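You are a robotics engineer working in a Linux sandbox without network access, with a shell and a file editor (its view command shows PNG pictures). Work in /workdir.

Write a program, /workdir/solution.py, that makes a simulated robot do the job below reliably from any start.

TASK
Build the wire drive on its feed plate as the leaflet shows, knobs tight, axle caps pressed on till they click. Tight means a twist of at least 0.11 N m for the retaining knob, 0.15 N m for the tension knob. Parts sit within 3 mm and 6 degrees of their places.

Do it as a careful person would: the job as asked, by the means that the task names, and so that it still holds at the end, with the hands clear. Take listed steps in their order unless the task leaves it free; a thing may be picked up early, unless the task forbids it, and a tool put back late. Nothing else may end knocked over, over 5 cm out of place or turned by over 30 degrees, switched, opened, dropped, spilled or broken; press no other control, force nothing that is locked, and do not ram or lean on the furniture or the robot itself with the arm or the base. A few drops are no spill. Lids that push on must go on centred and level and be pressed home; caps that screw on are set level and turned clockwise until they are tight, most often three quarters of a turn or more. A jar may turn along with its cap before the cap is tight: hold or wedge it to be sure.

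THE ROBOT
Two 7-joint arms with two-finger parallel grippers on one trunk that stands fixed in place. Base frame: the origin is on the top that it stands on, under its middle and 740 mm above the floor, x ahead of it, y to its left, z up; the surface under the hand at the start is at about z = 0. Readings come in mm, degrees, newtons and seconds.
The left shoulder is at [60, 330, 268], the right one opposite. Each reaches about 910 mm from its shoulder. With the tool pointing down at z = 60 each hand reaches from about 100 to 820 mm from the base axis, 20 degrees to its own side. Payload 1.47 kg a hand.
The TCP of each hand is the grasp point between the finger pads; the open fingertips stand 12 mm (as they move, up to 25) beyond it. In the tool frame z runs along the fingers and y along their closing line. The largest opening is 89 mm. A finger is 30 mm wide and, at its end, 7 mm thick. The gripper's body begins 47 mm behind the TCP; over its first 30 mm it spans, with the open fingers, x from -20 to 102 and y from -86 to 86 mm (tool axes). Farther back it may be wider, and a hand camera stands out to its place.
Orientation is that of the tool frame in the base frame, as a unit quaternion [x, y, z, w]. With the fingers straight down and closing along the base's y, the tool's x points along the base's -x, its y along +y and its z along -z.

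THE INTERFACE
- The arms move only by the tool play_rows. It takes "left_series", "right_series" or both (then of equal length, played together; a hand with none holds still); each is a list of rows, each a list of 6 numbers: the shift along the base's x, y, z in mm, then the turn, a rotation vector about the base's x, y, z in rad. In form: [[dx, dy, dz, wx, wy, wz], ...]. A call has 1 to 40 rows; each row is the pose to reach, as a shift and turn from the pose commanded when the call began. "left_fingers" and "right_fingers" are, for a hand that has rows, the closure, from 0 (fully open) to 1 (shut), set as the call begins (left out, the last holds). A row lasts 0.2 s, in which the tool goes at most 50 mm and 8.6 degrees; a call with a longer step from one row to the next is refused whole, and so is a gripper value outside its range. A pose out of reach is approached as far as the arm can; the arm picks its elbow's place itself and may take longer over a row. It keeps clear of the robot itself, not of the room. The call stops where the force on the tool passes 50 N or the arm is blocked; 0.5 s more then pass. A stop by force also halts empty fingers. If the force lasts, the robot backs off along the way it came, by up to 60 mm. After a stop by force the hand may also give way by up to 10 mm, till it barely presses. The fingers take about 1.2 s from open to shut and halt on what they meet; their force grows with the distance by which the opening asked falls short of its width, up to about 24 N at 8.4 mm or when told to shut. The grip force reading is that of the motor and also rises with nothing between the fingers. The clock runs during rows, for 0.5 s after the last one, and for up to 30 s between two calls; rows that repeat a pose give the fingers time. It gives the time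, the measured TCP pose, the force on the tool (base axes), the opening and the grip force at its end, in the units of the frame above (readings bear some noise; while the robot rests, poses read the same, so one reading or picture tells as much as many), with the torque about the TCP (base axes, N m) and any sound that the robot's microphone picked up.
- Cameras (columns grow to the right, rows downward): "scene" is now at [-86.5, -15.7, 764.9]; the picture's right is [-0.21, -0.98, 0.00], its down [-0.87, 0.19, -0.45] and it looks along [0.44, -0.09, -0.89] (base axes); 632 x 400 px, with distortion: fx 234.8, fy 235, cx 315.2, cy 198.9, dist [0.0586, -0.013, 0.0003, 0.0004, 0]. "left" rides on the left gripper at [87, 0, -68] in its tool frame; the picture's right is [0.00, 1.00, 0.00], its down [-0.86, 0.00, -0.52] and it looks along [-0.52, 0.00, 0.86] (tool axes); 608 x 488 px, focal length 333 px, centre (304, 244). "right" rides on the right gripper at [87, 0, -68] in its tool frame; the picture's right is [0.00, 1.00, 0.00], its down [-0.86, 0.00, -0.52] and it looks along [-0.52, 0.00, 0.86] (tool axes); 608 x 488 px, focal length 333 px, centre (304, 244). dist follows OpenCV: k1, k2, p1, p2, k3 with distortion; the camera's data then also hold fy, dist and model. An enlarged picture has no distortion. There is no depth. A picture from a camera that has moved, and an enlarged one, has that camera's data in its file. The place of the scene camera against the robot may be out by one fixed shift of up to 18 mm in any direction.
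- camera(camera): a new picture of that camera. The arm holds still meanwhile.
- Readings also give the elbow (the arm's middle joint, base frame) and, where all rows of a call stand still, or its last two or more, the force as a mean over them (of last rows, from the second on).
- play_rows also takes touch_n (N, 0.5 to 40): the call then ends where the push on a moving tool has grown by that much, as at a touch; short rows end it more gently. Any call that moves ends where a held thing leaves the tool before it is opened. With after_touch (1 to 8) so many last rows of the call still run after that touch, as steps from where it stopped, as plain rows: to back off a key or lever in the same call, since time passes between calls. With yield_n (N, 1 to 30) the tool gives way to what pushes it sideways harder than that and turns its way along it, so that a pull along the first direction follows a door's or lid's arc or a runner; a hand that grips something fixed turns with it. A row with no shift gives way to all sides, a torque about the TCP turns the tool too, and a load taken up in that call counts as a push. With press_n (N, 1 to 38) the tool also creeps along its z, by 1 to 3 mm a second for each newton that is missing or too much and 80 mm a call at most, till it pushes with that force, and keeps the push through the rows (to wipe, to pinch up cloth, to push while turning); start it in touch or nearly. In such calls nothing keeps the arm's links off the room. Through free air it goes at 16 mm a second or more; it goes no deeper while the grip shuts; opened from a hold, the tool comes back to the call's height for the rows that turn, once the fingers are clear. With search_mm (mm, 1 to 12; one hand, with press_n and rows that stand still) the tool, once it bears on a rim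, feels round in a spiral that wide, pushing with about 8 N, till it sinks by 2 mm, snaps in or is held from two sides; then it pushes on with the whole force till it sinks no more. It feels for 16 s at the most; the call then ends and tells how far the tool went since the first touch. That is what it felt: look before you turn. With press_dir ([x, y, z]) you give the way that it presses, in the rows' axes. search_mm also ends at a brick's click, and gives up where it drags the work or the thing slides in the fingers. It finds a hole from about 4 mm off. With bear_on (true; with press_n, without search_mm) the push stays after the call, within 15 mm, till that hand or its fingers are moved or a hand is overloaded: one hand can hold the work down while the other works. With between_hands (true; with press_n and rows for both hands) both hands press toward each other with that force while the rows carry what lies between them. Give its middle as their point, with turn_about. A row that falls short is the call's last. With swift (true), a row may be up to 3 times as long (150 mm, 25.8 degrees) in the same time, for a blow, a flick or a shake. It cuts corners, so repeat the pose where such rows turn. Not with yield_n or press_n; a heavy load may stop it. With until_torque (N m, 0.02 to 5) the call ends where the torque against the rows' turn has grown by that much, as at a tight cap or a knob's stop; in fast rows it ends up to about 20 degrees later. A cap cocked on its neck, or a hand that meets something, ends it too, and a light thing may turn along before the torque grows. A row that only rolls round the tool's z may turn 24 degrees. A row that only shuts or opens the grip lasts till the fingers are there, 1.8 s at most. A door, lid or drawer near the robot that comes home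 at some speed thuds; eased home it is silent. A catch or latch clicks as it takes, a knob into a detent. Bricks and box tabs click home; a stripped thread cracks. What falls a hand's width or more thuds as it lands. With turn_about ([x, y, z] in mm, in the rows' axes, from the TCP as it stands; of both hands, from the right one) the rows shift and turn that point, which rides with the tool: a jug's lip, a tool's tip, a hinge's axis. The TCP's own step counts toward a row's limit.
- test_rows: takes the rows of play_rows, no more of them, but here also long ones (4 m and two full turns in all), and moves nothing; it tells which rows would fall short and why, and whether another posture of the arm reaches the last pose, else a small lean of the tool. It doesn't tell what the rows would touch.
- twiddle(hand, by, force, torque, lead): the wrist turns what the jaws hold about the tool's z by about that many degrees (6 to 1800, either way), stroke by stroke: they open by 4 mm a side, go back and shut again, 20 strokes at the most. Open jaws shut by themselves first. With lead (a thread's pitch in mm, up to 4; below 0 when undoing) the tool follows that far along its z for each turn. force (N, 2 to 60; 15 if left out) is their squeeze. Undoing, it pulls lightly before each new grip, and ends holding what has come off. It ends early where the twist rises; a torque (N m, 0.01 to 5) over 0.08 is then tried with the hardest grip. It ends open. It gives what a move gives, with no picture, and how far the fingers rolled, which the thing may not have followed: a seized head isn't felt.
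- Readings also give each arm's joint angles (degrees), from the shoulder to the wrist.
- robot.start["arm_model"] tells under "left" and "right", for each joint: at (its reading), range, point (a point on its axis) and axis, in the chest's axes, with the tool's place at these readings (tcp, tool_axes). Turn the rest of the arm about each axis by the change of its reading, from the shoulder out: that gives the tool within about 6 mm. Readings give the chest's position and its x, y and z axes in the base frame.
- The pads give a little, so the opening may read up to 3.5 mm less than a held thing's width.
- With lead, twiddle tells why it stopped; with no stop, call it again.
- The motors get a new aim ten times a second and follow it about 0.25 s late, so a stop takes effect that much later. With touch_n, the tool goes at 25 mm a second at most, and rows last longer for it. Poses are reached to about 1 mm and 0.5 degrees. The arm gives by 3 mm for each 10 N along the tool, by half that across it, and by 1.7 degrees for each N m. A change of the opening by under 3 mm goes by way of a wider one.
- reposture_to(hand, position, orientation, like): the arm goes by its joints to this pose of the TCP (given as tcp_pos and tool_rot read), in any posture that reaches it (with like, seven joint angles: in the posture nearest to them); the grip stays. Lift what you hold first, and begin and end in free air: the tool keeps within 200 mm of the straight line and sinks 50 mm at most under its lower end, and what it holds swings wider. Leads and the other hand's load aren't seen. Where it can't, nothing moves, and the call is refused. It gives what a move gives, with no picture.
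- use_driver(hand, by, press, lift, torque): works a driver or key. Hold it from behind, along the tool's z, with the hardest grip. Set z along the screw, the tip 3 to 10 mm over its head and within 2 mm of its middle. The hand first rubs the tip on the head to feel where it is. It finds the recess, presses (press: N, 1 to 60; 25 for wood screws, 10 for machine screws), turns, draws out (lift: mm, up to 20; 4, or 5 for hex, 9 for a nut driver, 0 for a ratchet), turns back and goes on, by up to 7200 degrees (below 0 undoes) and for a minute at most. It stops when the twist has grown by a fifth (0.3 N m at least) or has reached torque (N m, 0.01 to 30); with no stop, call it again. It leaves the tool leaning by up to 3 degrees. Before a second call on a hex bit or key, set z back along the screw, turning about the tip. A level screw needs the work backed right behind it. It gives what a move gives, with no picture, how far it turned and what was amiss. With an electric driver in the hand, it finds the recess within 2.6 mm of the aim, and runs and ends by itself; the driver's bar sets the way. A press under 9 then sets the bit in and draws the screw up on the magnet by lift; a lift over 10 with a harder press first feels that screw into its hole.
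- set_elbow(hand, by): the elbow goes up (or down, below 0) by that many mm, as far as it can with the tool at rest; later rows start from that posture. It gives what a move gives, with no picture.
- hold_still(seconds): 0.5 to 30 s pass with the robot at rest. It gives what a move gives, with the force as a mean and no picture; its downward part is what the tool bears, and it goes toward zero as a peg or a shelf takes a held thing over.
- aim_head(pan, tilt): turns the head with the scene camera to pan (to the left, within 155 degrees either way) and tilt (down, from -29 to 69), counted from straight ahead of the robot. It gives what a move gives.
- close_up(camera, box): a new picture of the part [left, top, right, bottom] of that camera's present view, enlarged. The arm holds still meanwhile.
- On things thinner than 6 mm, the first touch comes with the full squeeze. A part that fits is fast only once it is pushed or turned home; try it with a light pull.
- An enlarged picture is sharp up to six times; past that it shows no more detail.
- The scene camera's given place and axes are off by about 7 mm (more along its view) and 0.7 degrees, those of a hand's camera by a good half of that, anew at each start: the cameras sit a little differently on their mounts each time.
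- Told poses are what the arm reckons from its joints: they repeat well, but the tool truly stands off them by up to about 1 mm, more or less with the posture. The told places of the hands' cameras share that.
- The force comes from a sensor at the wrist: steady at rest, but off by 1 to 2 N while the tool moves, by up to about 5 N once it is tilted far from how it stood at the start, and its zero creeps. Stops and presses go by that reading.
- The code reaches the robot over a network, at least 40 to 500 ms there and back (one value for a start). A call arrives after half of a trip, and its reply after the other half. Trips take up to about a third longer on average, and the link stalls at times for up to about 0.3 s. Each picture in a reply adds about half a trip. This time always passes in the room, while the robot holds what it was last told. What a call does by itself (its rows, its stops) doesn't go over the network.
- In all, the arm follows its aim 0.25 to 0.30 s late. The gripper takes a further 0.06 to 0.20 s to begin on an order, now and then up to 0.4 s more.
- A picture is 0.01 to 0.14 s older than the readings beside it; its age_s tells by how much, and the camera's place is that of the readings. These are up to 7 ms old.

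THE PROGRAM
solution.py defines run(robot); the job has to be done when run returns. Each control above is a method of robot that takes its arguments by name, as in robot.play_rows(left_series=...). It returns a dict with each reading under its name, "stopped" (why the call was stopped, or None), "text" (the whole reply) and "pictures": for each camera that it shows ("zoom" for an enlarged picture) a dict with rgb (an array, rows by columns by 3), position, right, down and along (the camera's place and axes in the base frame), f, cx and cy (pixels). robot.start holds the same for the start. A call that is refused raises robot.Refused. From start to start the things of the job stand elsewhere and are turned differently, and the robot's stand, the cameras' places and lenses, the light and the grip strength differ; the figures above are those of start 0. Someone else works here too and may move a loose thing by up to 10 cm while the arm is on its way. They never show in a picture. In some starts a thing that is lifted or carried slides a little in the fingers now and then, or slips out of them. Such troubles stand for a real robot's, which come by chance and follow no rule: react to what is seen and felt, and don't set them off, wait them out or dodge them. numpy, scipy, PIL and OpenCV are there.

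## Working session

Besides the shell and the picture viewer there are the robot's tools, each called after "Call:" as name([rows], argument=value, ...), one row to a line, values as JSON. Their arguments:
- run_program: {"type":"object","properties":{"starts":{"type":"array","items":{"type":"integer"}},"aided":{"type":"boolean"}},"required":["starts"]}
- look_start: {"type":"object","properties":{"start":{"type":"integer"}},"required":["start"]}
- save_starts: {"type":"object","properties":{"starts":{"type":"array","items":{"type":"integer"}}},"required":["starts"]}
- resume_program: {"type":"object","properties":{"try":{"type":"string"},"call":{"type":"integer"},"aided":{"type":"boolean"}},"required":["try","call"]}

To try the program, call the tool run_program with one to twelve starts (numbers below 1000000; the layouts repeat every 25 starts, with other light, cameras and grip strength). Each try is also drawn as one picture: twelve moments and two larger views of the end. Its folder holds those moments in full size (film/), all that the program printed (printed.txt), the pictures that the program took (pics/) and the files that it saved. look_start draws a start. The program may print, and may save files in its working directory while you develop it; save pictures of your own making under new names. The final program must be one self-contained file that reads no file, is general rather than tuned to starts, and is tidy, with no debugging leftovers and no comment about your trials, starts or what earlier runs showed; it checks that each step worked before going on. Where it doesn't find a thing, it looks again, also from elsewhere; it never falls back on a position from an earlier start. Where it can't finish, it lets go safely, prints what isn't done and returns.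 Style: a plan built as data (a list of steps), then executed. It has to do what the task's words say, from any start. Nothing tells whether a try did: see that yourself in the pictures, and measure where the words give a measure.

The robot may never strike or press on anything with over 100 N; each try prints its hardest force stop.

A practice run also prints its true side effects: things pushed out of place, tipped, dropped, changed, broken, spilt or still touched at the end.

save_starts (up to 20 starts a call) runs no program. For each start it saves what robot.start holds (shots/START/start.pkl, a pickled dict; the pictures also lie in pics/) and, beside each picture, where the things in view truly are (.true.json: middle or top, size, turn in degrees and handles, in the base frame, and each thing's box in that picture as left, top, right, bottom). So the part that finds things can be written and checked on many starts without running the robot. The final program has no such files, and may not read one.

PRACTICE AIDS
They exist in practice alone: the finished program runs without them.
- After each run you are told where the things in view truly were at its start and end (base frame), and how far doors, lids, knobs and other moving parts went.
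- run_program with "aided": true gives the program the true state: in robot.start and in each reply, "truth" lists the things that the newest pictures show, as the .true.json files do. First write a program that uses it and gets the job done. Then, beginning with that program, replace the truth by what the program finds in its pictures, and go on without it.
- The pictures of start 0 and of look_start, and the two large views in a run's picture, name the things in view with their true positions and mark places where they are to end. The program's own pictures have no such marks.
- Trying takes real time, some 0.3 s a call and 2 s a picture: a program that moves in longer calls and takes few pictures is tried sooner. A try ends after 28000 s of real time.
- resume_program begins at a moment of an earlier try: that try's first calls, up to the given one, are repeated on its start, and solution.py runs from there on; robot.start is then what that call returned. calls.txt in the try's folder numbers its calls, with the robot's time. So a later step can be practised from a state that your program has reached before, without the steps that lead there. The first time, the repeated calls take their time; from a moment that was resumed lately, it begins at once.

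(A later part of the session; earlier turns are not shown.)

```bash
cd /workdir && cat src/20_parts.py src/30_find.py
```

```text
# ---------------------------------------------------------------- the kit
# A part's own frame lies in its underside, on the axis by which it is fitted, with z up.

@dataclass(eq=False)
class Kind:
    name: str
    count: int
    period: float          # the turn after which it looks the same; 0 for round parts
    edges: np.ndarray      # the borders of its top faces
    patches: list          # points, with a weight for each colour that may show there; glare makes a top paler
    solids: list

    @property
    def height(self):
        return max(solid.pose[2, 3] + solid.half[2] for solid in self.solids)


def ring(radius, z):
    return circle(radius, z)[::2, 0]


def grid(x0, x1, y0, y1, z):
    return np.array([(x, y, z) for x in np.linspace(x0, x1, 5) for y in np.linspace(y0, y1, 3)])


def guide(name, period, noses, top, side):
    return Kind(name, 1, period, rectangle(-7.1, 7.1, -5.1, 5.1, 36, 0.8),
                [(grid(-4, 4, -2, 2, 36), top), (np.linspace((0, 0, 3), (0, 0, 18), 8), side)],
                [box(-8, 8, -6, 6, 0, 36), box(*noses, -3, 3, 15, 21)])


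BLACK, BRASS = {DARK: 1, LIGHT: 0.5}, {YELLOW: 1, LIGHT: 0.85}
LEVER = Kind("pressure lever", 2, 360,
             np.concatenate([rectangle(-35.8, 41.2, -8.1, 8.1, 10), circle(4.3, 10, hole=True),
                             circle(3.5, 10, -26, hole=True), circle(3.7, 34, 31.1)]),
             [(grid(-18, -8, -4, 4, 10), {RED: 1})], [box(-37.8, 43.2, -10, 10, 0, 10), post(5, 10, 34, 31.1)])
INLET = guide("inlet guide", 360, (0, 24), {ORANGE: 1, YELLOW: 0.7, WOOD: 0.7, OTHER: 0.7}, {ORANGE: 1, RED: 0.5})
CENTRE = guide("centre guide", 180, (-13, 13), {LIGHT: 1}, {LIGHT: 1, DARK: 1, WOOD: 1, OTHER: 1})
OUTLET = guide("outlet guide", 360, (0, 24), BRASS, {YELLOW: 1, LIGHT: 0.3, ORANGE: 0.3})
GEAR = Kind("carrier gear", 2, 0, np.concatenate([circle(18, 10), circle(5.8, 10, hole=True)]),
            [(ring(12, 10), BLACK)], [post(19.5, 0, 10)])
PINION = Kind("motor pinion", 1, 0, np.concatenate([circle(8.95, 25), circle(4.35, 25, hole=True)]),
              [(ring(6.7, 25), {LIGHT: 1})], [post(16.5, 0, 10), post(9, 10, 25)])
DRIVE_ROLLER = Kind("drive roller", 2, 0, np.concatenate([circle(19.4, 16), circle(5.8, 16, hole=True)]),
                    [(ring(11.5, 16), BRASS)], [post(20, 0, 16)])
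PRESSURE_ROLLER = Kind("pressure roller", 2, 0,
                       np.concatenate([circle(19.4, 16), circle(13.9, 16, hole=True), circle(8, 16)]),
                       [(ring(16.7, 16), {LIGHT: 1, DARK: 0.9})], [post(20, 0, 16)])
CAP = Kind("axle cap", 2, 0, circle(8, 14), [(ring(4, 14), {GREEN: 1})], [post(9, 0, 14)])
RETAINING_KNOB = Kind("retaining knob", 2, 0, circle(12.7, 16), [(ring(7, 16), BLACK)], [post(13.5, 0, 16)])
TENSION_KNOB = Kind("tension knob", 2, 0, circle(10.1, 40), [(ring(5, 40), {BLUE: 1, LIGHT: 0.3, OTHER: 0.3})],
                    [post(8, 0, 22), post(12, 22, 40)])
GUARD = Kind("gear guard", 1, 360,
             np.concatenate([rectangle(-40, 40, -8, 8, 30), circle(4.3, 30, -30, hole=True),
                             circle(4.3, 30, 30, hole=True), line((12, 11), (12, 37.8), 29.5),
                             line((12, 37.8), (-12, 37.8), 29.5), line((-12, 37.8), (-12, 11), 29.5)]),
             [(grid(-18, 18, -4, 4, 30), {YELLOW: 1, LIGHT: 0.6})], [box(-42, 42, -10, 10, 0, 30), box(-12, 12, 10, 38, 27, 29.5)])
KINDS = [LEVER, INLET, CENTRE, OUTLET, GEAR, PINION, DRIVE_ROLLER, PRESSURE_ROLLER, CAP, RETAINING_KNOB,
         TENSION_KNOB, GUARD]
NOSED = (INLET, OUTLET)    # their tops look the same either way round

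# The plate's frame lies in the middle of its top: x runs to TO TORCH, y to the motor.
PLATE_HEIGHT = 50.0
SHAFT, MOTOR_SHAFT, PIVOT, STUD, GUARD_PIN = (32, -1.6), (0, -20), (63.1, 39.8), (89.1, 39.8), (30, -51)
AXLE, WIRE_LINE, OUTER_SOCKET = (32, 39.8), 19.3, 75.0
PINS = [(side * x, y, height, radius, top)
        for (x, y), height, radius, top in ((SHAFT, 36.2, 3, 1.95), (PIVOT, 15.7, 4, 2.75), (STUD, 21.8, 3, 1.9),
                                            (GUARD_PIN, 17.7, 4, 2.75))
        for side in (-1, 1)] + [(*MOTOR_SHAFT, 19.6, 4, 2.75)]
PLATE_RIM = rectangle(-109.9, 109.9, -62.9, 62.9, 0, 3)
PLATE_OUTLINE = np.concatenate([PLATE_RIM] + [circle(5, 0.4, x, -53, hole=True) for x in (-100, 100)])
PLATE_EDGES = np.concatenate([PLATE_OUTLINE] + [circle(top, height, x, y) for x, y, height, _, top in PINS])
UNDER_PLATE = box(-112, 112, -65, 65, -PLATE_HEIGHT, 0)      # its rim overhangs the pedestal
PLATE_SOLIDS = ([box(-112, 112, -65, 65, -9, 0), box(-65, 65, -40, 40, -PLATE_HEIGHT, -9),
                 box(-86, 86, -41, 41, -PLATE_HEIGHT, -44), box(-21, 21, 40, 143, -PLATE_HEIGHT, -7)]
                + [post(radius, 0, height, x, y) for x, y, height, radius, _ in PINS]
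                + [post(5, 0, 25.5, side * SHAFT[0], SHAFT[1]) for side in (-1, 1)]
                + [box(x - 11, x + 11, WIRE_LINE - 9, WIRE_LINE + 9, 0, 10) for x in (-OUTER_SOCKET, 0, OUTER_SOCKET)])


# The leaflet's frame lies in the middle of its foot, with y leading away behind it.
LEAFLET_HALF_WIDTH = 213.0
LEAFLET_SOLIDS = [box(-LEAFLET_HALF_WIDTH, LEAFLET_HALF_WIDTH, 0, 305, -8, 0).at(turn("x", 60)),
                  box(-LEAFLET_HALF_WIDTH, LEAFLET_HALF_WIDTH, 40, 170, 0, 70)]
SHOULDERS = {"left": np.array([60.0, 330.0]), "right": np.array([60.0, -330.0])}
ROBOT_SOLIDS = ([post(radius, 0, top, *place) for place in SHOULDERS.values() for radius, top in ((64, 12), (50, 330))]
                + [post(51, 0, 60), box(-90, 35, -28, 28, 0, 330)])
KEEP_OUT = ([post(radius, low, high, x + ahead, y) for x, y in SHOULDERS.values()
             for radius, low, high, ahead in ((69, 37, 90, 13.5), (66, 90, 345, 4))] + ROBOT_SOLIDS[-2:])


# ---------------------------------------------------------------- finding things

@dataclass(eq=False)
class Part:
    kind: Kind
    pose: np.ndarray
    score: float = 0.0
    nose: float = 0.0      # the evidence that a guide points the way that its pose says

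    @property
    def solids(self):
        return placed(self.kind.solids, self.pose)

    @property
    def place(self):
        return self.pose[:3, 3]

    @property
    def oriented(self):
        return self.kind not in NOSED or self.nose > 0.6


def blobs(view, mask, z, smallest, largest):
    """The middle, at height z, and the radius of each patch of the mask whose area in mm2 is in this range."""
    count, _, stats, middles = cv2.connectedComponentsWithStats(mask.astype(np.uint8))
    for index in range(1, count):
        middle = view.on_level(middles[index], z)
        scale = view.scale(middle)
        if smallest < stats[index, cv2.CC_STAT_AREA] / scale ** 2 < largest and scale > 0.45:
            yield middle, max(stats[index, 2:4]) / scale / 2


def find_plate(views):
    """The plate's pose from its outline and its two screws, or None."""
    best = (None, 0.5)
    for view in views:
        grey = np.isin(view.colours, (LIGHT, DARK)) & ~view.silhouette(view.fingers + ROBOT_SOLIDS)
        grey = cv2.morphologyEx(grey.astype(np.uint8), cv2.MORPH_OPEN, np.ones((9, 9)))
        for middle, _ in blobs(view, grey, PLATE_HEIGHT, 9000, 45000):
            pose, _ = search_edges(view, PLATE_OUTLINE, [flat(*middle, yaw) for yaw in range(-180, 0, 3)], 45, 0.5)
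            for flip in (0, 180):
                start = pose @ turn("z", flip)
                for span, radius in ((4, 12), (1, 4)):
                    turns = [start @ turn("z", a) for a in np.linspace(-span, span, 7)]
                    start, score = search_edges(view, PLATE_EDGES, turns, radius)
                screws = apply(start, [(-100, -53, 2), (100, -53, 2)])
                score += 0.1 * (view.colour_at(screws) == DARK)[view.sees(screws)].sum()
                if score > best[1]:
                    best = (start, score)
    return best[0]


class Bench:
    """A map of where bare wood has been seen."""
    CELL, ORIGIN, SHAPE = 4.0, np.array([-100.0, -1000.0]), (250, 500)

    def __init__(self):
        self.cells = np.stack(np.meshgrid(*map(np.arange, self.SHAPE), indexing="ij"), -1) * self.CELL + self.ORIGIN
        self.wood = np.zeros(self.SHAPE, bool)

    def add(self, view):
        bare = cv2.erode((view.colours == WOOD).astype(np.uint8), np.ones((3, 3))).astype(np.float32)
        pixels = view.project(np.dstack([self.cells, np.zeros(self.SHAPE)]))
        self.wood |= view.inside(pixels) & (view.sample(pixels, bare) > 0.5)

    def bare(self, points):
        index = np.clip(np.round((points[..., :2] - self.ORIGIN) / self.CELL).astype(int), 0, np.array(self.SHAPE) - 1)
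        return self.wood[index[..., 0], index[..., 1]]

    def find_leaflet(self, plate):
        """The leaflet's foot: a straight border of the wood, somewhere behind the plate."""
        along = np.linspace(-1, 1, 22) * (LEAFLET_HALF_WIDTH - 8)
        covered = [(x, y, 0) for x in along for y in (5, 15)]
        free = ([(x, y, 0) for x in along for y in (-5, -15)]
                + [(side * (LEAFLET_HALF_WIDTH + x), 6, 0) for side in (-1, 1) for x in (8, 16, 24, 32)])
        places = apply(plate, [(x, y, 0) for x in range(-200, 201, 5) for y in range(150, 451, 3)])[:, :2]
        best = (-np.inf, None)
        for yaw in yaw_of(plate) + np.arange(-30, 30.1, 1.0):
            front, back = (self.bare(places[:, None] + apply(turn("z", yaw), p)[:, :2]).sum(1) for p in (free, covered))
            index = (front - back).argmax()
            best = max(best, (front[index] - back[index], flat(*places[index], 0, yaw)), key=lambda pair: pair[0])
        return best[1] if best[0] > 0.4 * len(free) else None


def turnings(kind, pose, step=5.0):
    """The part's poses at all distinct turns about the middle of its top."""
    middle = frame(kind.edges[:, 0].mean(0) * (1, 1, 0))
    period = 180 if kind in NOSED else kind.period
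    return [pose @ middle @ turn("z", yaw) @ np.linalg.inv(middle) for yaw in np.arange(0, max(period, 1), step)]


def colour_share(view, kind, pose, solids=()):
    """How well the colours that show on a part in this pose suit its kind."""
    share = 1.0
    for index, (points, weights) in enumerate(kind.patches):
        points = apply(pose, points)
        colours = view.colour_at(points)[view.sees(points, solids)]
        share *= np.mean([weights.get(colour, 0.0) for colour in colours]) if len(colours) else 0.8 * bool(index)
    return float(share)


def on_wood(view, part):
    """Whether bare bench shows round the part."""
    points = apply(part.pose, ring(np.abs(part.kind.edges[:, 0, :2]).max() + 14, 0))
    return (view.colour_at(points) == WOOD).mean() > 0.15


def nose_evidence(view, part, solids):
    """Up to 1 where a guide's nose shows on the side on which its pose has it, down to -1 for the other side."""
    body = [box(-10, 10, -8, 8, -1, 37).at(part.pose)]
    bright = np.isin(view.colours, (ORANGE, YELLOW)) & ~view.silhouette(body)
    bright = cv2.dilate(bright.astype(np.uint8), np.ones(2 * [2 * int(2.5 * view.scale(part.place)) + 1]))
    shares = []
    for side in (1, -1):
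        points = apply(part.pose, [(side * x, 0, 18) for x in range(12, 23)])
        points = points[view.sees(points, solids + body)]
        if len(points) < 4:
            return 0.0
        shares.append(view.sample(view.project(points), bright).mean())
    return shares[0] - shares[1]


def orient(part, views, solids):
    """Turns a guide's pose to the side on which these views, with those before them, show its nose."""
    for view in views if part.kind in NOSED else ():
        rating = rate(view, part, solids, 5.0)
        part.nose += nose_evidence(view, rating, solids) if rating and rating.score > 0.4 else 0.0
    if part.nose < 0:
        part.pose, part.nose = part.pose @ turn("z", 180), -part.nose


def rate(view, part, solids, radius, turns=(0,)):
    """The part's best pose nearby in this view with its score, or None where too little of it is in view."""
    kind = part.kind
    seen = view.sees(apply(part.pose, kind.edges[:, 0]), solids)
    if seen.mean() < 0.45 or view.scale(part.place) < 0.55:
        return None
    pose, score = search_edges(view, kind.edges[seen], [part.pose @ turn("z", a) for a in turns], radius)
    return Part(kind, pose, score * colour_share(view, kind, pose, solids))


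def candidates(view, solids):
    """Upright parts that patches of colour in this view might be."""
    free = ~view.silhouette(view.fingers + solids)
    for kind in KINDS:
        top = kind.edges[:, 0].mean(0)
        size = np.ptp(kind.edges[:, 0, :2], axis=0)
        for colour in (colour for colour, weight in kind.patches[0][1].items() if weight > 0.8):
            for middle, radius in blobs(view, (view.colours == colour) & free, top[2], 0.2 * size.prod(), 6 * size.prod() + 900):
                pose, score = search_edges(view, kind.edges, turnings(kind, frame(middle - top)),
                                           max(8.0, radius - size.min() / 4))
                part = Part(kind, pose, score * colour_share(view, kind, pose, solids))
                if part.score > 0.35 and on_wood(view, part) and distance(solids, raised(pose, 5)[None, :3, 3])[0] > 4:
                    yield part


def overlap(a, b):
    def probes(part):
        return np.vstack([[solid.pose[:3, 3], *solid.skin(4.0)] for solid in part.solids])

    return np.linalg.norm(a.place - b.place) < 100 and min(distance(a.solids, probes(b)).min(),
                                                           distance(b.solids, probes(a)).min()) < -1.5


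def find_parts(views, solids, region):
    """The upright loose parts that these views agree on, the surest first."""
    guesses = []
    found = [part for view in views for part in candidates(view, solids) if region(part.place)]
    for part in sorted(found, key=lambda part: -part.score):
        if not any(other.kind is part.kind and np.linalg.norm(other.place - part.place) < 6 for other in guesses):
            guesses.append(part)
    for part in guesses:
        ratings = [rating for view in views if (rating := rate(view, part, solids, 4.0))]
        scores = sorted((rating.score for rating in ratings), reverse=True)[:max(2, len(ratings) * 2 // 3)]
        part.score = (1 + 0.1 * np.log(len(part.kind.edges) / 40)) * sum(scores) / (len(scores) + 0.15)
    parts = []
    for part in sorted(guesses, key=lambda part: -part.score):
        if part.score > 0.45 and not any(overlap(part, other) for other in parts):
            view = max(views, key=lambda view: view.scale(part.place) * view.sees(apply(part.pose, part.kind.edges[:, 0]), solids).mean() ** 2)
            pose, share = measure(view, part.kind.edges, part.pose, lying_flat(part.kind, 2), solids, 3, (-4, -2, 0, 2, 4))
            parts.append(Part(part.kind, pose if share > 0.5 else part.pose, part.score))
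    return parts


# ---------------------------------------------------------------- measuring things

def lying_flat(kind, doubt):
    """The doubt in the pose of a part that stands on a level surface."""
    return doubt, doubt, 0, 0, 0, 3.0 if kind.period else 0


def measure(view, edges, pose, spread, solids=(), radius=0.0, turns=(0,), reaches=(1.8, 1.2, 0.8, 0.6)):
    """Fits the pose of a thing that is roughly known. Gives it with the share of its visible edges that agree.

    `spread` is the doubt in its three shifts and three turns, along the axes of the base.
    """
    edges = edges[view.sees(apply(pose, edges[:, 0]), solids)]
    if len(edges) < 8:
        return pose, 0.0
    if radius:
        pose, _ = search_edges(view, edges, [pose @ turn("z", a) for a in turns], radius, 2.5)
    middle = frame(apply(pose, edges[:, 0].mean(0)))

    def adjusted(values):
        return middle @ twist(values) @ np.linalg.inv(middle) @ pose

    values, (confirmed,) = fit_edges([(view, lambda x: (moved(adjusted(x), edges), None))], np.zeros(6),
                                     np.maximum(spread, 1e-3), reaches)
    return adjusted(values), float(confirmed.mean())


def calibrate(views, plate):
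    """The camera's mount and the plate's pose, from views of the bare plate from several sides. Or None."""
    marks, sightings = np.array([(x, y, z) for x in (-100, 100) for y in (-60, 60) for z in (0, 20)]), []
    for view in views:
        solids = placed(PLATE_SOLIDS, plate)
        edges = PLATE_EDGES[view.sees(apply(plate, PLATE_EDGES[:, 0]), solids)]
        pose, _ = max((search_edges(view, edges, [raised(plate, z) @ turn("z", a) for a in np.arange(-2, 2.1)], 20, 1.0)
                       for z in range(-12, 13, 4)), key=lambda pair: pair[1])
        for model, reaches in ((PLATE_RIM, (7, 6, 5, 4, 3)), (PLATE_EDGES, (2.5, 1.8, 1.2))):
            pose, share = measure(view, model, pose, (4, 4, 4, 0.7, 0.7, 1), placed(PLATE_SOLIDS, pose), reaches=reaches)
        if share > 0.55:
            edges = PLATE_EDGES[view.sees(apply(pose, PLATE_EDGES[:, 0]), placed(PLATE_SOLIDS, pose))]
            sightings.append((view, edges, view.project(apply(pose, marks))))
    if len(sightings) < 3:
        return None

    def plate_of(x):
        return plate @ flat(x[6], x[7], 0, x[8])

    spread = np.array([5, 5, 7, 0.6, 0.6, 0.6, 10, 10, 2])
    rough = least_squares(lambda x: np.concatenate(
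        [(view.project(apply(plate_of(x), marks), x[:6]) - pixels).ravel() for view, _, pixels in sightings] + [x / spread]),
        np.zeros(9), loss="soft_l1").x
    x, confirmed = fit_edges([(view, lambda x, edges=edges: (moved(plate_of(x), edges), x[:6]))
                              for view, edges, _ in sightings], rough, spread, (3, 2.5, 1.8, 1.2, 1.0))
    return (x[:6], plate_of(x)) if np.concatenate(confirmed).mean() > 0.55 else None
```

```bash
cd /workdir && cat src/40_arm.py src/45_grips.py src/50_plan.py
```

```text
# ---------------------------------------------------------------- the arms

DOWN = turn("y", 180)
ROW_SHIFT, ROW_TURN, ROW_ROLL, MAX_ROWS, SETTLING_ROWS = 44.0, 7.8, 22.0, 40, 2
ROLL_LIMIT = 155.0
SHOULDER_HEIGHT, WRIST_LENGTH, WRIST_OFFSET = 268.0, 247.0, 76.0
SHORTEST_SPAN, LONGEST_SPAN = 138.0, 642.0      # from the shoulder to the wrist's bend
NEAREST, FARTHEST = 200.0, 670.0                # of the wrist from the shoulder's axis, for a look from above
TRAVEL_HEIGHT = 145.0                           # of the TCP of an empty hand
ROLL_RANGE = (30.0, 330.0)
ROUTE_MARGIN = 15.0
MAX_SLANT = 0.65
PARK = (100, 500, 330, 180, 0, 0)      # so far round that its elbow and shoulder leave the middle free


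class Setback(Exception):
    """Something did not go as planned; the step may be tried again."""


class Impasse(Exception):
    """The job cannot go on."""


class Obstructed(Setback):
    """The hand did not get where it was sent."""


class OutOfReach(Obstructed):
    """The arm cannot go where it was asked to."""


class Missing(Setback):
    def __init__(self, part):
        super().__init__(f"the {part.kind.name} is not where it was")
        self.part = part


def thinned(poses, count):
    return [poses[index] for index in np.unique(np.linspace(0, len(poses) - 1, count).round().astype(int))]


@functools.cache
def hand_skin(opening):
    solids = fingers(opening)
    return np.concatenate([solid.skin(3.5 if index % 5 < 2 else 7.0) for index, solid in enumerate(solids)]
                          + [solid.skin(14.0) for solid in HAND_BODY])


def spread_over(poses, points):
    """The points in each of the poses."""
    poses = np.asarray(poses)
    return points @ poses[:, :3, :3].transpose(0, 2, 1) + poses[:, None, :3, 3]


def drawn_back(pose, rise):
    """The tool's pose so much higher on its way down, which is along the fingers unless they lean far."""
    slant = pose[:2, 2] / pose[2, 2]
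    return frame((*slant * rise / max(1.0, np.linalg.norm(slant) / MAX_SLANT), rise)) @ pose


def hovering(pose, z=TRAVEL_HEIGHT):
    return drawn_back(pose, max(0.0, z - pose[2, 3]))


def straight(start, goal, step):
    """Poses on the straight way to the goal."""
    shift = goal[:3, 3] - start[:3, 3]
    spin = Rotation.from_matrix(goal[:3, :3] @ start[:3, :3].T).as_rotvec()
    count = max(1, int(np.ceil(max(np.linalg.norm(shift) / step, np.degrees(np.linalg.norm(spin)) / ROW_TURN))))
    return [frame(start[:3, 3] + shift * share, Rotation.from_rotvec(spin * share).as_matrix() @ start[:3, :3])
            for share in np.linspace(0, 1, count + 1)[1:]]


def wrist_of(pose):
    return pose[:2, 3] - WRIST_LENGTH * pose[:2, 2]


class Arm:
    def __init__(self, robot, side, readings):
        self.robot, self.side, self.readings = robot, side, readings
        self.sign = 1 if side == "left" else -1
        self.shoulder = SHOULDERS[side]
        self.camera = Camera()
        self.plate = None              # the plate's pose as this arm reckons it
        self.refused = []              # poses that proved out of reach
        self.sounds = []
        self.offset = np.zeros(3)      # from the TCP as it is read to the TCP as the camera's place has it

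    def reading(self, name):
        return np.asarray(self.readings[f"{self.side}_{name}"], float)

    @property
    def pose(self):
        return frame(self.reading("tcp_pos") + self.offset, Rotation.from_quat(self.reading("tool_rot")).as_matrix())

    @property
    def opening(self):
        return float(self.reading("grip_width"))

    @property
    def parked(self):
        return np.linalg.norm((self.pose - self.unpolar(PARK))[:3, 3]) < 20

    @property
    def twisted(self):
        return abs(self.reading("joint angles")[2]) > 40

    @property
    def clicked(self):
        """Whether a cap was heard to snap on, and not to pop off again."""
        return self.sounds[-1:] == ["snap"]

    def call(self, control, **arguments):
        try:
            reply = getattr(self.robot, control)(**arguments)
        except self.robot.Refused as refusal:
            raise OutOfReach(f"{control} was refused: {refusal}") from None
        self.readings.update(reply)
        self.sounds += re.findall("snap|pop", str(reply.get("heard", "")))
        return reply

    def polar(self, pose):
        """A pose as this arm sees it: bearing (outward), radius, height, roll of the wrist, and two leans."""
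        x, y = pose[:2, 3] - self.shoulder
        bearing = np.degrees(np.arctan2(y, x))
        yaw, side_lean, lean = Rotation.from_matrix((pose @ DOWN)[:3, :3]).as_euler("ZXY", degrees=True)
        return np.array([self.sign * bearing, np.hypot(x, y), pose[2, 3], self.sign * (yaw - bearing) % 360, side_lean, lean])

    def unpolar(self, values):
        bearing, radius, z, roll, side_lean, lean = values
        return (flat(*self.shoulder, z, self.sign * bearing) @ flat(radius, 0, 0, self.sign * roll)
                @ turn("x", side_lean) @ turn("y", lean) @ DOWN)

    def span(self, pose):
        x, y, z = apply(np.linalg.inv(pose), (*self.shoulder, SHOULDER_HEIGHT))
        return np.hypot(np.hypot(x, y) - WRIST_OFFSET, z + WRIST_LENGTH)

    def strain(self, pose):
        """A cost that is low for a comfortable pose, rises near the arm's limits and is infinite beyond them."""
        own = np.linalg.norm(wrist_of(pose) - self.shoulder)
        other = np.linalg.norm(wrist_of(pose) - self.shoulder * (1, -1))
        roll = self.sign * (yaw_of(pose) - np.degrees(np.arctan2(*(pose[:2, 3] - self.shoulder)[::-1]))) % 360
        slack = np.array([self.span(pose) - SHORTEST_SPAN, LONGEST_SPAN - max(map(self.span, (pose, hovering(pose)))),
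                          own - 155, other - 115, 2 * (roll - ROLL_RANGE[0]), 2 * (ROLL_RANGE[1] - roll)])
        cost = np.inf if slack.min() < 0 else np.exp(-slack / 30) @ (2, 1, 1, 8, 1, 1) + own / 1000
        for refused in self.refused:
            apart = np.linalg.norm(wrist_of(refused) - wrist_of(pose)) + abs(refused[2, 3] - pose[2, 3])
            turned = abs(wrap(yaw_of(refused) - yaw_of(pose)))
            cost += np.inf if apart < 8 and turned < 15 else np.exp(-(apart / 40) ** 2) * (1 + 4 * np.exp(-(turned / 45) ** 2))
        return float(cost)

    @contextlib.contextmanager
    def bound_for(self, pose):
        """Notes the pose as one to shun if the hand fails to get there."""
        try:
            yield
        except Obstructed:
            self.refused.append(pose)
            raise

    def easiest(self, options):
        return min(((cost + self.strain(pose), pose) for cost, pose in options), key=lambda pair: pair[0],
                   default=(np.inf, None))

    def arc(self, start, goal):
        """Poses from start to goal that go round the shoulder and never wind the wrist past its stop."""
        a, b = self.polar(start), self.polar(goal)
        change = b - a
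        shift = np.linalg.norm([np.radians(change[0]) * max(a[1], b[1]), change[1], change[2]])
        angle = abs(change[0] + change[3]) + np.hypot(change[4], change[5])
        count = int(np.ceil(max(shift / ROW_SHIFT, angle / ROW_TURN)))
        return [self.unpolar(a + change * (index + 1) / count) for index in range(count)]

    def within_reach(self, pose):
        values = self.polar(pose)
        radius = np.linalg.norm(wrist_of(pose) - self.shoulder)
        values[1] += np.clip(radius, NEAREST, FARTHEST) - radius
        return self.unpolar(values)

    def backed(self, pose, length):
        """The pose shifted towards the open space in front of the robot."""
        way = (self.unpolar((-35, 400, 0, 0, 0, 0)) - pose)[:3, 3] * (1, 1, 0)
        return frame(way * min(1.0, length / (np.linalg.norm(way) + 1e-9))) @ pose

    @staticmethod
    def gap(poses, solids, opening):
        skin = np.concatenate([solid.skin(16.0) for solid in HAND_BODY + fingers(opening)])
        return distance(solids, spread_over(poses, skin), 60.0).min()

    def routes(self, start, goal, solids, opening):
        """Arcs that keep the hand off the solids, each with its least gap; some back into the open before they turn."""
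        margin = min(ROUTE_MARGIN, self.gap([start, goal], solids, opening) - 2)
        for first, last in sorted(itertools.product((0, 70, 150), repeat=2), key=sum):
            stops = [start, self.backed(start, first), self.backed(goal, last), goal]
            path = [pose for a, b in zip(stops, stops[1:]) if not np.allclose(a, b) for pose in self.arc(a, b)] or [goal]
            if (gap := self.gap(path, solids, opening)) > margin:
                yield path, gap

    def shoulder_solid(self):
        """The housing that stands out sideways from the shoulder."""
        return box(-62, 62, 0, -125 * self.sign, 195, 345).at(flat(*self.shoulder, 0, self.sign * PARK[0]))

    def untwist(self):
        """Brings the elbow back over the line from the shoulder to the hand."""
        angles, pose = self.reading("joint angles"), self.pose
        if self.twisted:
            bearing, _, _, roll, _, _ = self.polar(pose)
            self.call("reposture_to", hand=self.side, position=list(self.reading("tcp_pos")),
                      orientation=list(Rotation.from_matrix(pose[:3, :3]).as_quat()),
                      like=[-bearing, angles[1], 0, angles[3], 0, angles[5], roll - 180])

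    def rows(self, poses):
        """The poses as shifts and turns from here; a turn goes on growing past the half circle."""
        here, spin, rows = self.pose, np.zeros(3), []
        for pose in poses:
            short = Rotation.from_matrix(pose[:3, :3] @ here[:3, :3].T).as_rotvec()
            spin = min(short, short * (1 - 2 * np.pi / max(np.linalg.norm(short), 0.1)),
                       key=lambda other: np.linalg.norm(other - spin))
            rows.append([*map(float, pose[:3, 3] - here[:3, 3]), *map(float, spin)])
        return {f"{self.side}_series": rows}

    def reaches(self, poses):
        return "fall short" not in self.robot.test_rows(**self.rows(thinned(poses, MAX_ROWS)))["text"]

    def play(self, poses, opening=None, **options):
        """Moves through the poses, and tells why it was stopped, if it was."""
        if opening is not None:
            options[f"{self.side}_fingers"] = float(np.clip(1 - opening / FULL_OPENING, 0, 1))
        return self.call("play_rows", **self.rows(poses), **options)["stopped"]

    def follow(self, path, opening=None):
        path = path + SETTLING_ROWS * path[-1:]
        for poses in np.array_split(path, -(-len(path) // MAX_ROWS)):
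            if stopped := self.play(poses, opening):
                raise Obstructed(f"the {self.side} hand was stopped: {stopped}")
            if np.linalg.norm(self.pose[:3, 3] - poses[-1][:3, 3]) > 3 and "out of reach" in self.readings["text"]:
                raise OutOfReach(f"the {self.side} hand fell short")

    def move(self, goal, opening=None, step=ROW_SHIFT):
        self.follow(straight(self.pose, goal, step), opening)

    def feel(self, goal, force, step=5.0):
        """Moves straight to the goal unless the hand meets something, and tells whether it did."""
        stopped = self.play(straight(self.pose, goal, step), touch_n=force)
        if stopped and "as much as was asked" not in stopped:
            raise Obstructed(f"the {self.side} hand was stopped: {stopped}")
        return bool(stopped)

    def search(self):
        """Feels round for the hole, then takes the push off again."""
        self.play([self.pose], press_n=10, search_mm=4, press_dir=[0, 0, -1])
        self.move(raised(self.pose, 0.5))

    def stroke(self, place, way, opening, most=360.0):
        """Sets the fingers and rolls the upright hand about this place, clockwise for a `way` of 1. Tells how far."""
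        sweep = np.clip(ROLL_LIMIT + way * self.sign * self.reading("joint angles")[6], 0, most)
        yaw, angles = yaw_of(self.pose), np.linspace(0, sweep, int(sweep // ROW_ROLL) + 2)
        if stopped := self.play([flat(*place, yaw - way * angle) @ DOWN for angle in (0, *angles)], opening):
            raise Obstructed(f"the {self.side} hand was stopped: {stopped}")
        return sweep

    def set_fingers(self, opening):
        self.play([self.pose], opening)

    def view(self, picture):
        view = View(picture, self.camera, self.opening)
        self.offset = view.tool[:3, 3] - self.reading("tcp_pos")
        return view

    def look(self):
        return self.view(self.robot.camera(camera=self.side)["pictures"][self.side])

    def look_at(self, points, border):
        """An enlarged picture of these points and `border` mm round them."""
        eye = self.pose @ CAMERA_IN_TOOL @ twist(self.camera.mount)
        local = apply(np.linalg.inv(eye), points)
        picture = self.robot.start["pictures"][self.side]
        size = np.array(np.shape(picture["rgb"])[1::-1], float)
        pixels = (picture["cx"], picture["cy"]) + picture["f"] * local[:, :2] / local[:, 2:]
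        half = (np.ptp(pixels, axis=0) / 2 + border * picture["f"] / local[:, 2].min()) / size
        half = np.clip(half.max(), 1 / 12, 1 / 2) * size
        middle = np.clip((pixels.min(0) + pixels.max(0)) / 2, half, size - half)
        reply = self.robot.close_up(camera=self.side, box=[*map(float, middle - half), *map(float, middle + half)])
        return self.view(reply["pictures"]["zoom"])


# ---------------------------------------------------------------- ways to hold a part

@dataclass(eq=False)
class Grip:
    """The tool's pose in a part's frame, the part's width between the fingers, and how poor a hold that is."""
    tool: np.ndarray
    width: float
    lean: float
    gap: float             # between each finger and the part as the hand comes down
    cost: float
    firm: bool             # good for fitting the part, not only for shifting it on the bench

    @property
    def opening(self):
        return self.width + 2 * self.gap


WIDE_GAP, NARROW_GAP, RELEASE_GAP = 4.0, 2.2, 1.7
LEANS = (0, -7, 7, -14, 14, -20, 20, -26, 26, -33, 33, 45, 60)      # above 0 the camera goes up


def grips(width, place, depth, yaws=(0,), slides=(0, -5, 5, -9, 9, -13), cost=0.0):
    """Holds with the fingertips at `place`, `depth` below the top of the faces that they squeeze, or higher up."""
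    found = []
    for yaw, slide, lean, rise, gap in itertools.product(yaws, slides, LEANS, (0, depth - 6), (WIDE_GAP, NARROW_GAP)):
        lift = rise + (16 + slide) * np.sin(np.radians(abs(lean)))
        if lift < depth - 3.5 and (abs(slide) < 10 or abs(lean) >= 20):
            tool = (raised(flat(*place, yaw), lift) @ turn("y", lean) @ DOWN
                    @ frame((slide if lean < 0 else -slide, 0, -fingertip(width))))
            poorness = cost + min(abs(slide) / 9, 1) ** 2 + abs(lean) / 12 + lift / depth + 3 * (gap < WIDE_GAP)
            found.append(Grip(tool, width, lean, gap, poorness, not lean and not rise))
    return found


GUIDE_GRIPS = (grips(12, (0, 0, 17), 19, (0, 180)) + grips(16, (0, 0, 24), 12, (90, 270), cost=1)
               + grips(12, (0, 0, 3), 33, (0, 180), slides=(0, 5, 9, 13), cost=1))
GRIPS = {LEVER: (grips(20, (19, 0, 2), 8, (0, 180), slides=(0, -5, 5))
                 + [grip for x in (3, -12, -26, 32) for grip in grips(20, (x, 0, 2), 8, (0, 180), slides=(0, -9), cost=1)]
                 + grips(10, (31.1, 0, 14), 20, range(0, 360, 30), slides=(0, -8, 8), cost=3)),
         INLET: GUIDE_GRIPS,
         CENTRE: GUIDE_GRIPS,
         OUTLET: GUIDE_GRIPS,
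         GEAR: grips(39, (0, 0, 2), 8),
         PINION: grips(18, (0, 0, 13), 12),
         DRIVE_ROLLER: grips(40, (0, 0, 3), 13),
         PRESSURE_ROLLER: grips(40, (0, 0, 7.5), 8.5) + grips(40, (0, 0, 3), 13, cost=0.5),
         CAP: grips(18, (0, 0, 3), 11),
         RETAINING_KNOB: grips(27, (0, 0, 5), 11) + grips(27, (0, 0, 2), 14, slides=(0, -5, 5), cost=1),
         TENSION_KNOB: grips(24, (0, 0, 28), 12),
         GUARD: ([grip for x in (-31, 31) for grip in grips(20, (x, 0, 12), 18, (0, 180), slides=(0,))]
                 + [grip for x in (-38, 38) for grip in grips(20, (x, 0, 12), 18, (0, 180), slides=(0,), cost=1.5)])}


def crowding(poses, opening, solids, least):
    """For each pose of the hand, a cost for coming near the solids; infinite where a gap is under `least`."""
    points, cost = spread_over(poses, hand_skin(opening)), np.zeros(len(poses))
    low, high = points.min((0, 1)), points.max((0, 1))
    for solid in solids:
        extent, middle = np.abs(solid.pose[:3, :3]) @ solid.half + 12, solid.pose[:3, 3]
        if (middle + extent > low).all() and (middle - extent < high).all():
            near = points[..., 2] < middle[2] + extent[2]
            for axis in (0, 1):
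                near &= np.abs(points[..., axis] - middle[axis]) < extent[axis]
            gaps = np.full(near.shape, np.inf)
            gaps[near] = solid.distance(points[near])
            gaps = gaps.min(1)
            cost += np.where(gaps < least, np.inf, 3 * np.exp(-(np.maximum(gaps, least) - least) / 2))
    return cost


def holds(kind, pose, grip, opening, solids, least):
    """The tool poses that give this grip on a part in this pose, each with its cost."""
    poses = [pose @ turn("z", yaw) @ grip.tool for yaw in np.arange(0, 360, kind.period or 10)]
    options = [(cost, tool) for cost, tool in zip(crowding(poses, opening, solids, least), poses) if np.isfinite(cost)]
    for rise in (8, 16, 26, 38) if grip.lean else ():
        if options:
            costs = crowding([drawn_back(tool, rise) for _, tool in options], opening, solids, least)
            options = list(itertools.compress(options, np.isfinite(costs)))
    return options


# ---------------------------------------------------------------- the plan

@dataclass(eq=False)
class Step:
    """One part to fit. Heights are above the plate."""
    picture: int           # its number in the leaflet
    kind: Kind
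    seat: np.ndarray       # in the plate's frame
    entry: float           # where the part's underside first meets its pin or socket
    on_axle: bool = False  # the seat moves with the play of a lever
    click: bool = False
    torque: float = 0.0    # N m
    thread: float = 0.0    # how far above its seat it rests before it is turned

    @property
    def name(self):
        side = {-1: " on the wire-in side", 0: "", 1: " on the torch side"}[int(np.sign(self.seat[0, 3]))]
        return f"step {self.picture}: {self.kind.name}{side}"


def pair(picture, kind, place, z, entry, **finish):
    return [Step(picture, kind, flat(side * place[0], place[1], z, 90 + 90 * side), entry, **finish) for side in (-1, 1)]


PLAN = [*pair(2, LEVER, PIVOT, 0, 21.8),
        Step(3, INLET, flat(-OUTER_SOCKET, WIRE_LINE, 0, 0), 10),
        Step(3, CENTRE, flat(0, WIRE_LINE, 0, 0), 10),
        Step(3, OUTLET, flat(OUTER_SOCKET, WIRE_LINE, 0, 180), 10),
        *pair(4, GEAR, SHAFT, 0, 36.2),
        Step(4, PINION, flat(*MOTOR_SHAFT, 0), 19.6),
        *pair(5, DRIVE_ROLLER, SHAFT, 10, 36.2),
        *pair(6, PRESSURE_ROLLER, AXLE, 10, 34, on_axle=True),
        *pair(7, CAP, AXLE, 27, 34, on_axle=True, click=True),
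        *pair(8, RETAINING_KNOB, SHAFT, 26, 36.2, torque=0.11, thread=6.2),
        *pair(9, TENSION_KNOB, STUD, 10, 21.8, torque=0.15, thread=6.2),
        Step(10, GUARD, flat(0, GUARD_PIN[1], 0), 17.7)]
```

```bash
cd /workdir && sed -n 1,290p src/60_job.py
```

```text
# ---------------------------------------------------------------- the job

CARRY_HEIGHT = 118.0       # of the underside of a part in the hand
SURVEYS = ([(bearing, 420, 310, 180, 0, 22) for bearing in (65, 22, -20, -58)],
           [(bearing, 330, 330, 180, 0, 15) for bearing in (40, 0, -40, -65)])
CALIBRATION_STOPS = ((55, 70), (140, -15), (220, 70), (305, -15), (260, 40), (180, 10), (100, 40), (70, 0))
RELAXING_HEIGHT = 260.0
ATTEMPTS = 8
TWISTING_HEIGHT = 38.0     # of the fingertips over the plate, where they sweep clear of the guides
THREAD_PITCH = 1.0
SEATING_TOLERANCE = 1.8
TORQUE_MARGIN = 1.7
ORDINARY_COST = 3.0        # of a pick and a seating with room to spare
WORST_PICK = 9.0


@dataclass(eq=False)
class Load:
    """A part in a hand."""
    arm: Arm
    part: Part
    grip: Grip
    held: np.ndarray       # its pose in the tool's frame

    @property
    def pose(self):
        return self.arm.pose @ self.held

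    @property
    def gripped(self):
        return -4.5 < self.arm.opening - self.grip.width < 2.5

    def tool_for(self, pose):
        return pose @ np.linalg.inv(self.held)


class Job:
    def __init__(self, robot):
        readings = dict(robot.start)
        self.robot = robot
        self.arms = [Arm(robot, side, readings) for side in SHOULDERS]
        self.bench = Bench()
        self.plate = self.leaflet = None
        self.loose = []         # the parts on the bench
        self.done = []          # the steps
        self.load = None
        self.active = self.arms[0]

    # -------- what stands where

    def leaflet_solids(self):
        return placed(LEAFLET_SOLIDS, self.leaflet) if self.leaflet is not None else []

    def tall_solids(self, arm):
        return KEEP_OUT + self.leaflet_solids() + [other.shoulder_solid() for other in self.arms if other is not arm]

    def assembly(self):
        """The plate with the parts on it, in its own frame."""
        return PLATE_SOLIDS + [solid for step in self.done for solid in placed(step.kind.solids, step.seat)]

    def fixed_solids(self):
        return ROBOT_SOLIDS + self.leaflet_solids() + placed(self.assembly(), self.plate)

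    def solids(self, but=None):
        return self.fixed_solids() + [solid for part in self.loose if part is not but for solid in part.solids]

    def in_region(self, place):
        if self.leaflet is not None:
            across, behind, _ = apply(np.linalg.inv(self.leaflet), place)
            if abs(across) < LEAFLET_HALF_WIDTH and behind > 0:
                return False
        return abs(apply(np.linalg.inv(self.plate), place)[0]) < 580 and -60 < place[0] < 760

    def take_stock(self, views):
        """Strikes off the loose parts that these views show to be gone, and adds those that were missing."""
        for part in list(self.loose):
            ratings = [rating for view in views if (rating := rate(view, part, self.solids(part), 3.0))]
            if ratings and max(rating.score for rating in ratings) < 0.3:
                self.loose.remove(part)
        for part in find_parts(views, self.fixed_solids(), self.in_region):
            rivals = [other for other in self.loose if overlap(part, other)]
            if self.missing(part.kind) > 0 and all(other.kind is not part.kind and other.score < part.score for other in rivals):
                self.loose = [other for other in self.loose if other not in rivals] + [part]
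        for part in self.loose:
            orient(part, views, self.solids(part))

    # -------- getting about

    def make_way(self, arm):
        for other in self.arms:
            if other is not arm and not other.parked:
                self.swing(other, other.unpolar(PARK))
                other.untwist()

    def travel(self, arm, goal, opening=None):
        """Takes the hand to a pose in the air above the work, with the other hand out of its way."""
        self.make_way(arm)
        self.active = arm
        self.swing(arm, goal, opening)

    def swing(self, arm, goal, opening=None):
        if arm.pose[2, 3] < TRAVEL_HEIGHT - 5:
            arm.move(hovering(arm.pose))
        for path, gap in arm.routes(arm.pose, goal, self.tall_solids(arm), max(arm.opening, opening or 0)):
            if gap > 45 or arm.reaches(path):
                return arm.follow(path, opening)
        raise OutOfReach(f"the {arm.side} hand has no clear way")

    def relax(self, arm):
        if arm.twisted:
            arm.move(at_height(arm.pose, RELAXING_HEIGHT))
            arm.untwist()

    def can_visit(self, arm, pose, above):
        """Whether the hand, as wide as it is now, can get to `above` and go down from there to this pose."""
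        descent = straight(above, raised(pose, -2), 13)
        for path, _ in arm.routes(hovering(arm.pose), above, self.tall_solids(arm), arm.opening):
            return arm.reaches(thinned(path, MAX_ROWS - len(descent)) + descent)
        return False

    # -------- looking round

    def views_from(self, arm, poses):
        """A picture from each of the poses that the arm gets to."""
        for pose in poses:
            try:
                self.travel(arm, pose, FULL_OPENING)
            except OutOfReach:
                continue
            yield arm.look()

    def survey(self):
        views = []
        for arm in self.arms:
            self.swing(arm, arm.unpolar(PARK), FULL_OPENING)
        for stops in SURVEYS:
            for arm in self.arms:
                views += self.views_from(arm, [arm.unpolar(stop) for stop in stops])
            self.plate = find_plate(views)
            if self.plate is not None:
                break
        else:
            raise Impasse("the feed plate was not found")
        for view in views:
            self.bench.add(view)
        self.leaflet = self.bench.find_leaflet(self.plate)
        for arm in sorted(self.arms, key=lambda arm: -np.linalg.norm(arm.shoulder - self.plate[:2, 3])):
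            views += self.calibrate(arm)
        if not self.working_arms():
            raise Impasse("no camera could be set on the plate")
        self.take_stock([view for view in views if any(view.camera is arm.camera for arm in self.working_arms())])
        for kind in KINDS:
            self.search(kind, kind.count, (1,))

    def calibrate(self, arm):
        """Learns the camera's mount and the plate's place from views all round the plate, and gives these views."""
        bearing, poses, views = arm.polar(self.plate @ DOWN)[0], [], []
        for roll, aside in CALIBRATION_STOPS:
            pose = at_height(arm.unpolar((bearing, 0, 0, roll, 0, 0)), PLATE_HEIGHT + 115)
            pose[:2, 3] = self.plate[:2, 3] + aside * pose[:2, 0]
            poses.append(arm.within_reach(pose))
        for view in self.views_from(arm, poses):
            views.append(view)
            if len(views) >= 4 and (result := calibrate(views, self.plate)):
                arm.camera.mount, arm.plate = result
                self.plate = arm.plate
                break
        return views

    def working_arms(self):
        return [arm for arm in self.arms if arm.plate is not None]

    def lookouts(self, arm, place):
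        """Poses from which this arm's camera sees the bench round this place."""
        bearing, radius = arm.polar(frame(place) @ DOWN)[:2]
        for roll in sorted((60, 180, 300), key=lambda roll: abs(roll - arm.polar(arm.pose)[3])):
            pose = arm.within_reach(arm.unpolar((bearing, radius, 230, roll, 0, 15)))
            for length in (0, 70, 140):
                if arm.gap([arm.backed(pose, length)], self.tall_solids(arm), FULL_OPENING) > 15:
                    if np.linalg.norm(arm.backed(pose, length)[:2, 3] - place[:2]) < 170:
                        yield arm.backed(pose, length)
                    break

    def parts(self, kind):
        return [part for part in self.loose if part.kind is kind]

    def missing(self, kind):
        return kind.count - sum(thing.kind is kind for thing in self.loose + self.done)

    def look_round(self, kind, place, tries):
        """Looks at the bench round this place from several sides, until the parts of this kind are accounted for."""
        for arm in sorted(self.working_arms(), key=lambda arm: arm.parked * 200 + np.linalg.norm(arm.shoulder - place[:2])):
            for view in self.views_from(arm, self.lookouts(arm, place)):
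                self.bench.add(view)
                self.take_stock([view])
                tries -= 1
                if not tries or (self.missing(kind) <= 0 and all(part.oriented for part in self.parts(kind))):
                    return

    def search(self, kind, count, rounds):
        """Searches the bench until so many loose parts of this kind are known; each round takes its number of looks."""
        places = apply(self.plate, [(x, 0, -PLATE_HEIGHT) for x in (0, 220, -220, 440, -440)])
        for tries, place, x in itertools.product(rounds, places, (170, 470)):
            if len(self.parts(kind)) < count:
                self.look_round(kind, np.array([x, place[1], 0]), tries)

    def stock(self, kind):
        """The loose parts of this kind, with a new look where there is none or it is unclear how one points."""
        for part in self.parts(kind):
            if not part.oriented:
                self.look_round(kind, part.place, 5)
        self.search(kind, 1, (1, 3))
        if not self.parts(kind):
            raise Impasse(f"no {kind.name} was found")
        return self.parts(kind)

    # -------- choosing a hold

    def choose(self, parts, grips, seat_options=None):
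        """The arm, part, grip and the tool's poses at the bench and at the seat that leave the most room. Or None."""
        worst = WORST_PICK if seat_options else np.inf
        seat_options = functools.cache(seat_options or (lambda grip: None))
        pick_options = functools.cache(
            lambda part, grip: holds(part.kind, part.pose, grip, grip.opening, self.solids(part) + KEEP_OUT, 1.5))
        for _ in range(15):
            least, best = np.inf, None
            for grip in sorted(grips, key=lambda grip: grip.cost):
                if grip.cost + ORDINARY_COST > least:
                    break
                for part, arm in itertools.product(parts if seat_options(grip) != [] else [], self.working_arms()):
                    options = [arm.easiest(poses) for poses in (pick_options(part, grip), seat_options(grip)) if poses is not None]
                    cost = grip.cost + sum(cost for cost, _ in options) + 1.2 * arm.parked
                    if cost < least and options[0][0] < worst:
                        least, best = cost, (arm, part, grip, *(pose for _, pose in options))
            if best is None:
                return None
            arm, part, grip, *poses = best
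            self.make_way(arm)
            arm.set_fingers(grip.opening)
            log('   choice', arm.side, 'cost %.1f grip %.1f' % (least, grip.cost), *map(pose_text, poses))
            refused = next((pose for pose in poses if not self.can_visit(arm, pose, hovering(pose))), None)
            if refused is None:
                return best
            arm.refused.append(refused)
        return None

    # -------- picking up and putting down

    def locate(self, view, part, doubt, radius, least):
        """Brings the pose of a loose part up to date."""
        kind, solids = part.kind, self.solids(part)
        pose, share = measure(view, kind.edges, part.pose, lying_flat(kind, doubt), solids, radius,
                              (-6, -3, 0, 3, 6) if kind.period and doubt > 1 else (0,))
        log('   COLOUR', kind.name, round(colour_share(view, kind, pose, solids), 2))
        if share < least:
            raise Missing(part)
        part.pose = pose

    def pick(self, arm, part, grip, tool):
        kind, hold = part.kind, grip.tool
        part.pose = tool @ np.linalg.inv(hold)
        clear = kind.height - apply(hold, (0, 0, fingertip(grip.width)))[2] + 16 * np.sin(np.radians(abs(grip.lean)))
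        with arm.bound_for(tool):
            self.travel(arm, hovering(tool), grip.opening)
            self.locate(arm.look(), part, 2, 8, 0.35)
            arm.move(drawn_back(part.pose @ hold, clear + 28), step=20)
            self.locate(arm.look_at(apply(part.pose, kind.edges[:, 0]), 6), part, 1, 3, 0.5)
            if not np.isfinite(crowding([part.pose @ hold], grip.opening, self.solids(part), 0.5)[0]):
                raise Setback(f"the {kind.name} has less room round it than it seemed")
            arm.move(drawn_back(part.pose @ hold, clear + 4), step=10)
            if grip.gap < WIDE_GAP:
                arm.move(drawn_back(part.pose @ hold, clear + 2))
            if arm.feel(part.pose @ hold, 5):
                raise Obstructed(f"the fingers met something beside the {kind.name}")
        arm.set_fingers(0)
        load = Load(arm, part, grip, np.linalg.inv(arm.pose) @ part.pose)
        if not load.gripped:
            raise Missing(part)
        self.loose.remove(part)
        self.load = load
        load.held[1, 3] = np.linalg.inv(hold)[1, 3]
        pose, _ = measure(arm.look_at(apply(load.pose, kind.edges[:, 0]), 4), kind.edges, load.pose, lying_flat(kind, 1),
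                          placed(kind.solids, load.pose))
        load.held = np.linalg.inv(arm.pose) @ pose
        self.lift(load)

    def lift(self, load):
        """Lifts a part off the bench; one that stands under the plate's rim is drawn out first."""
```

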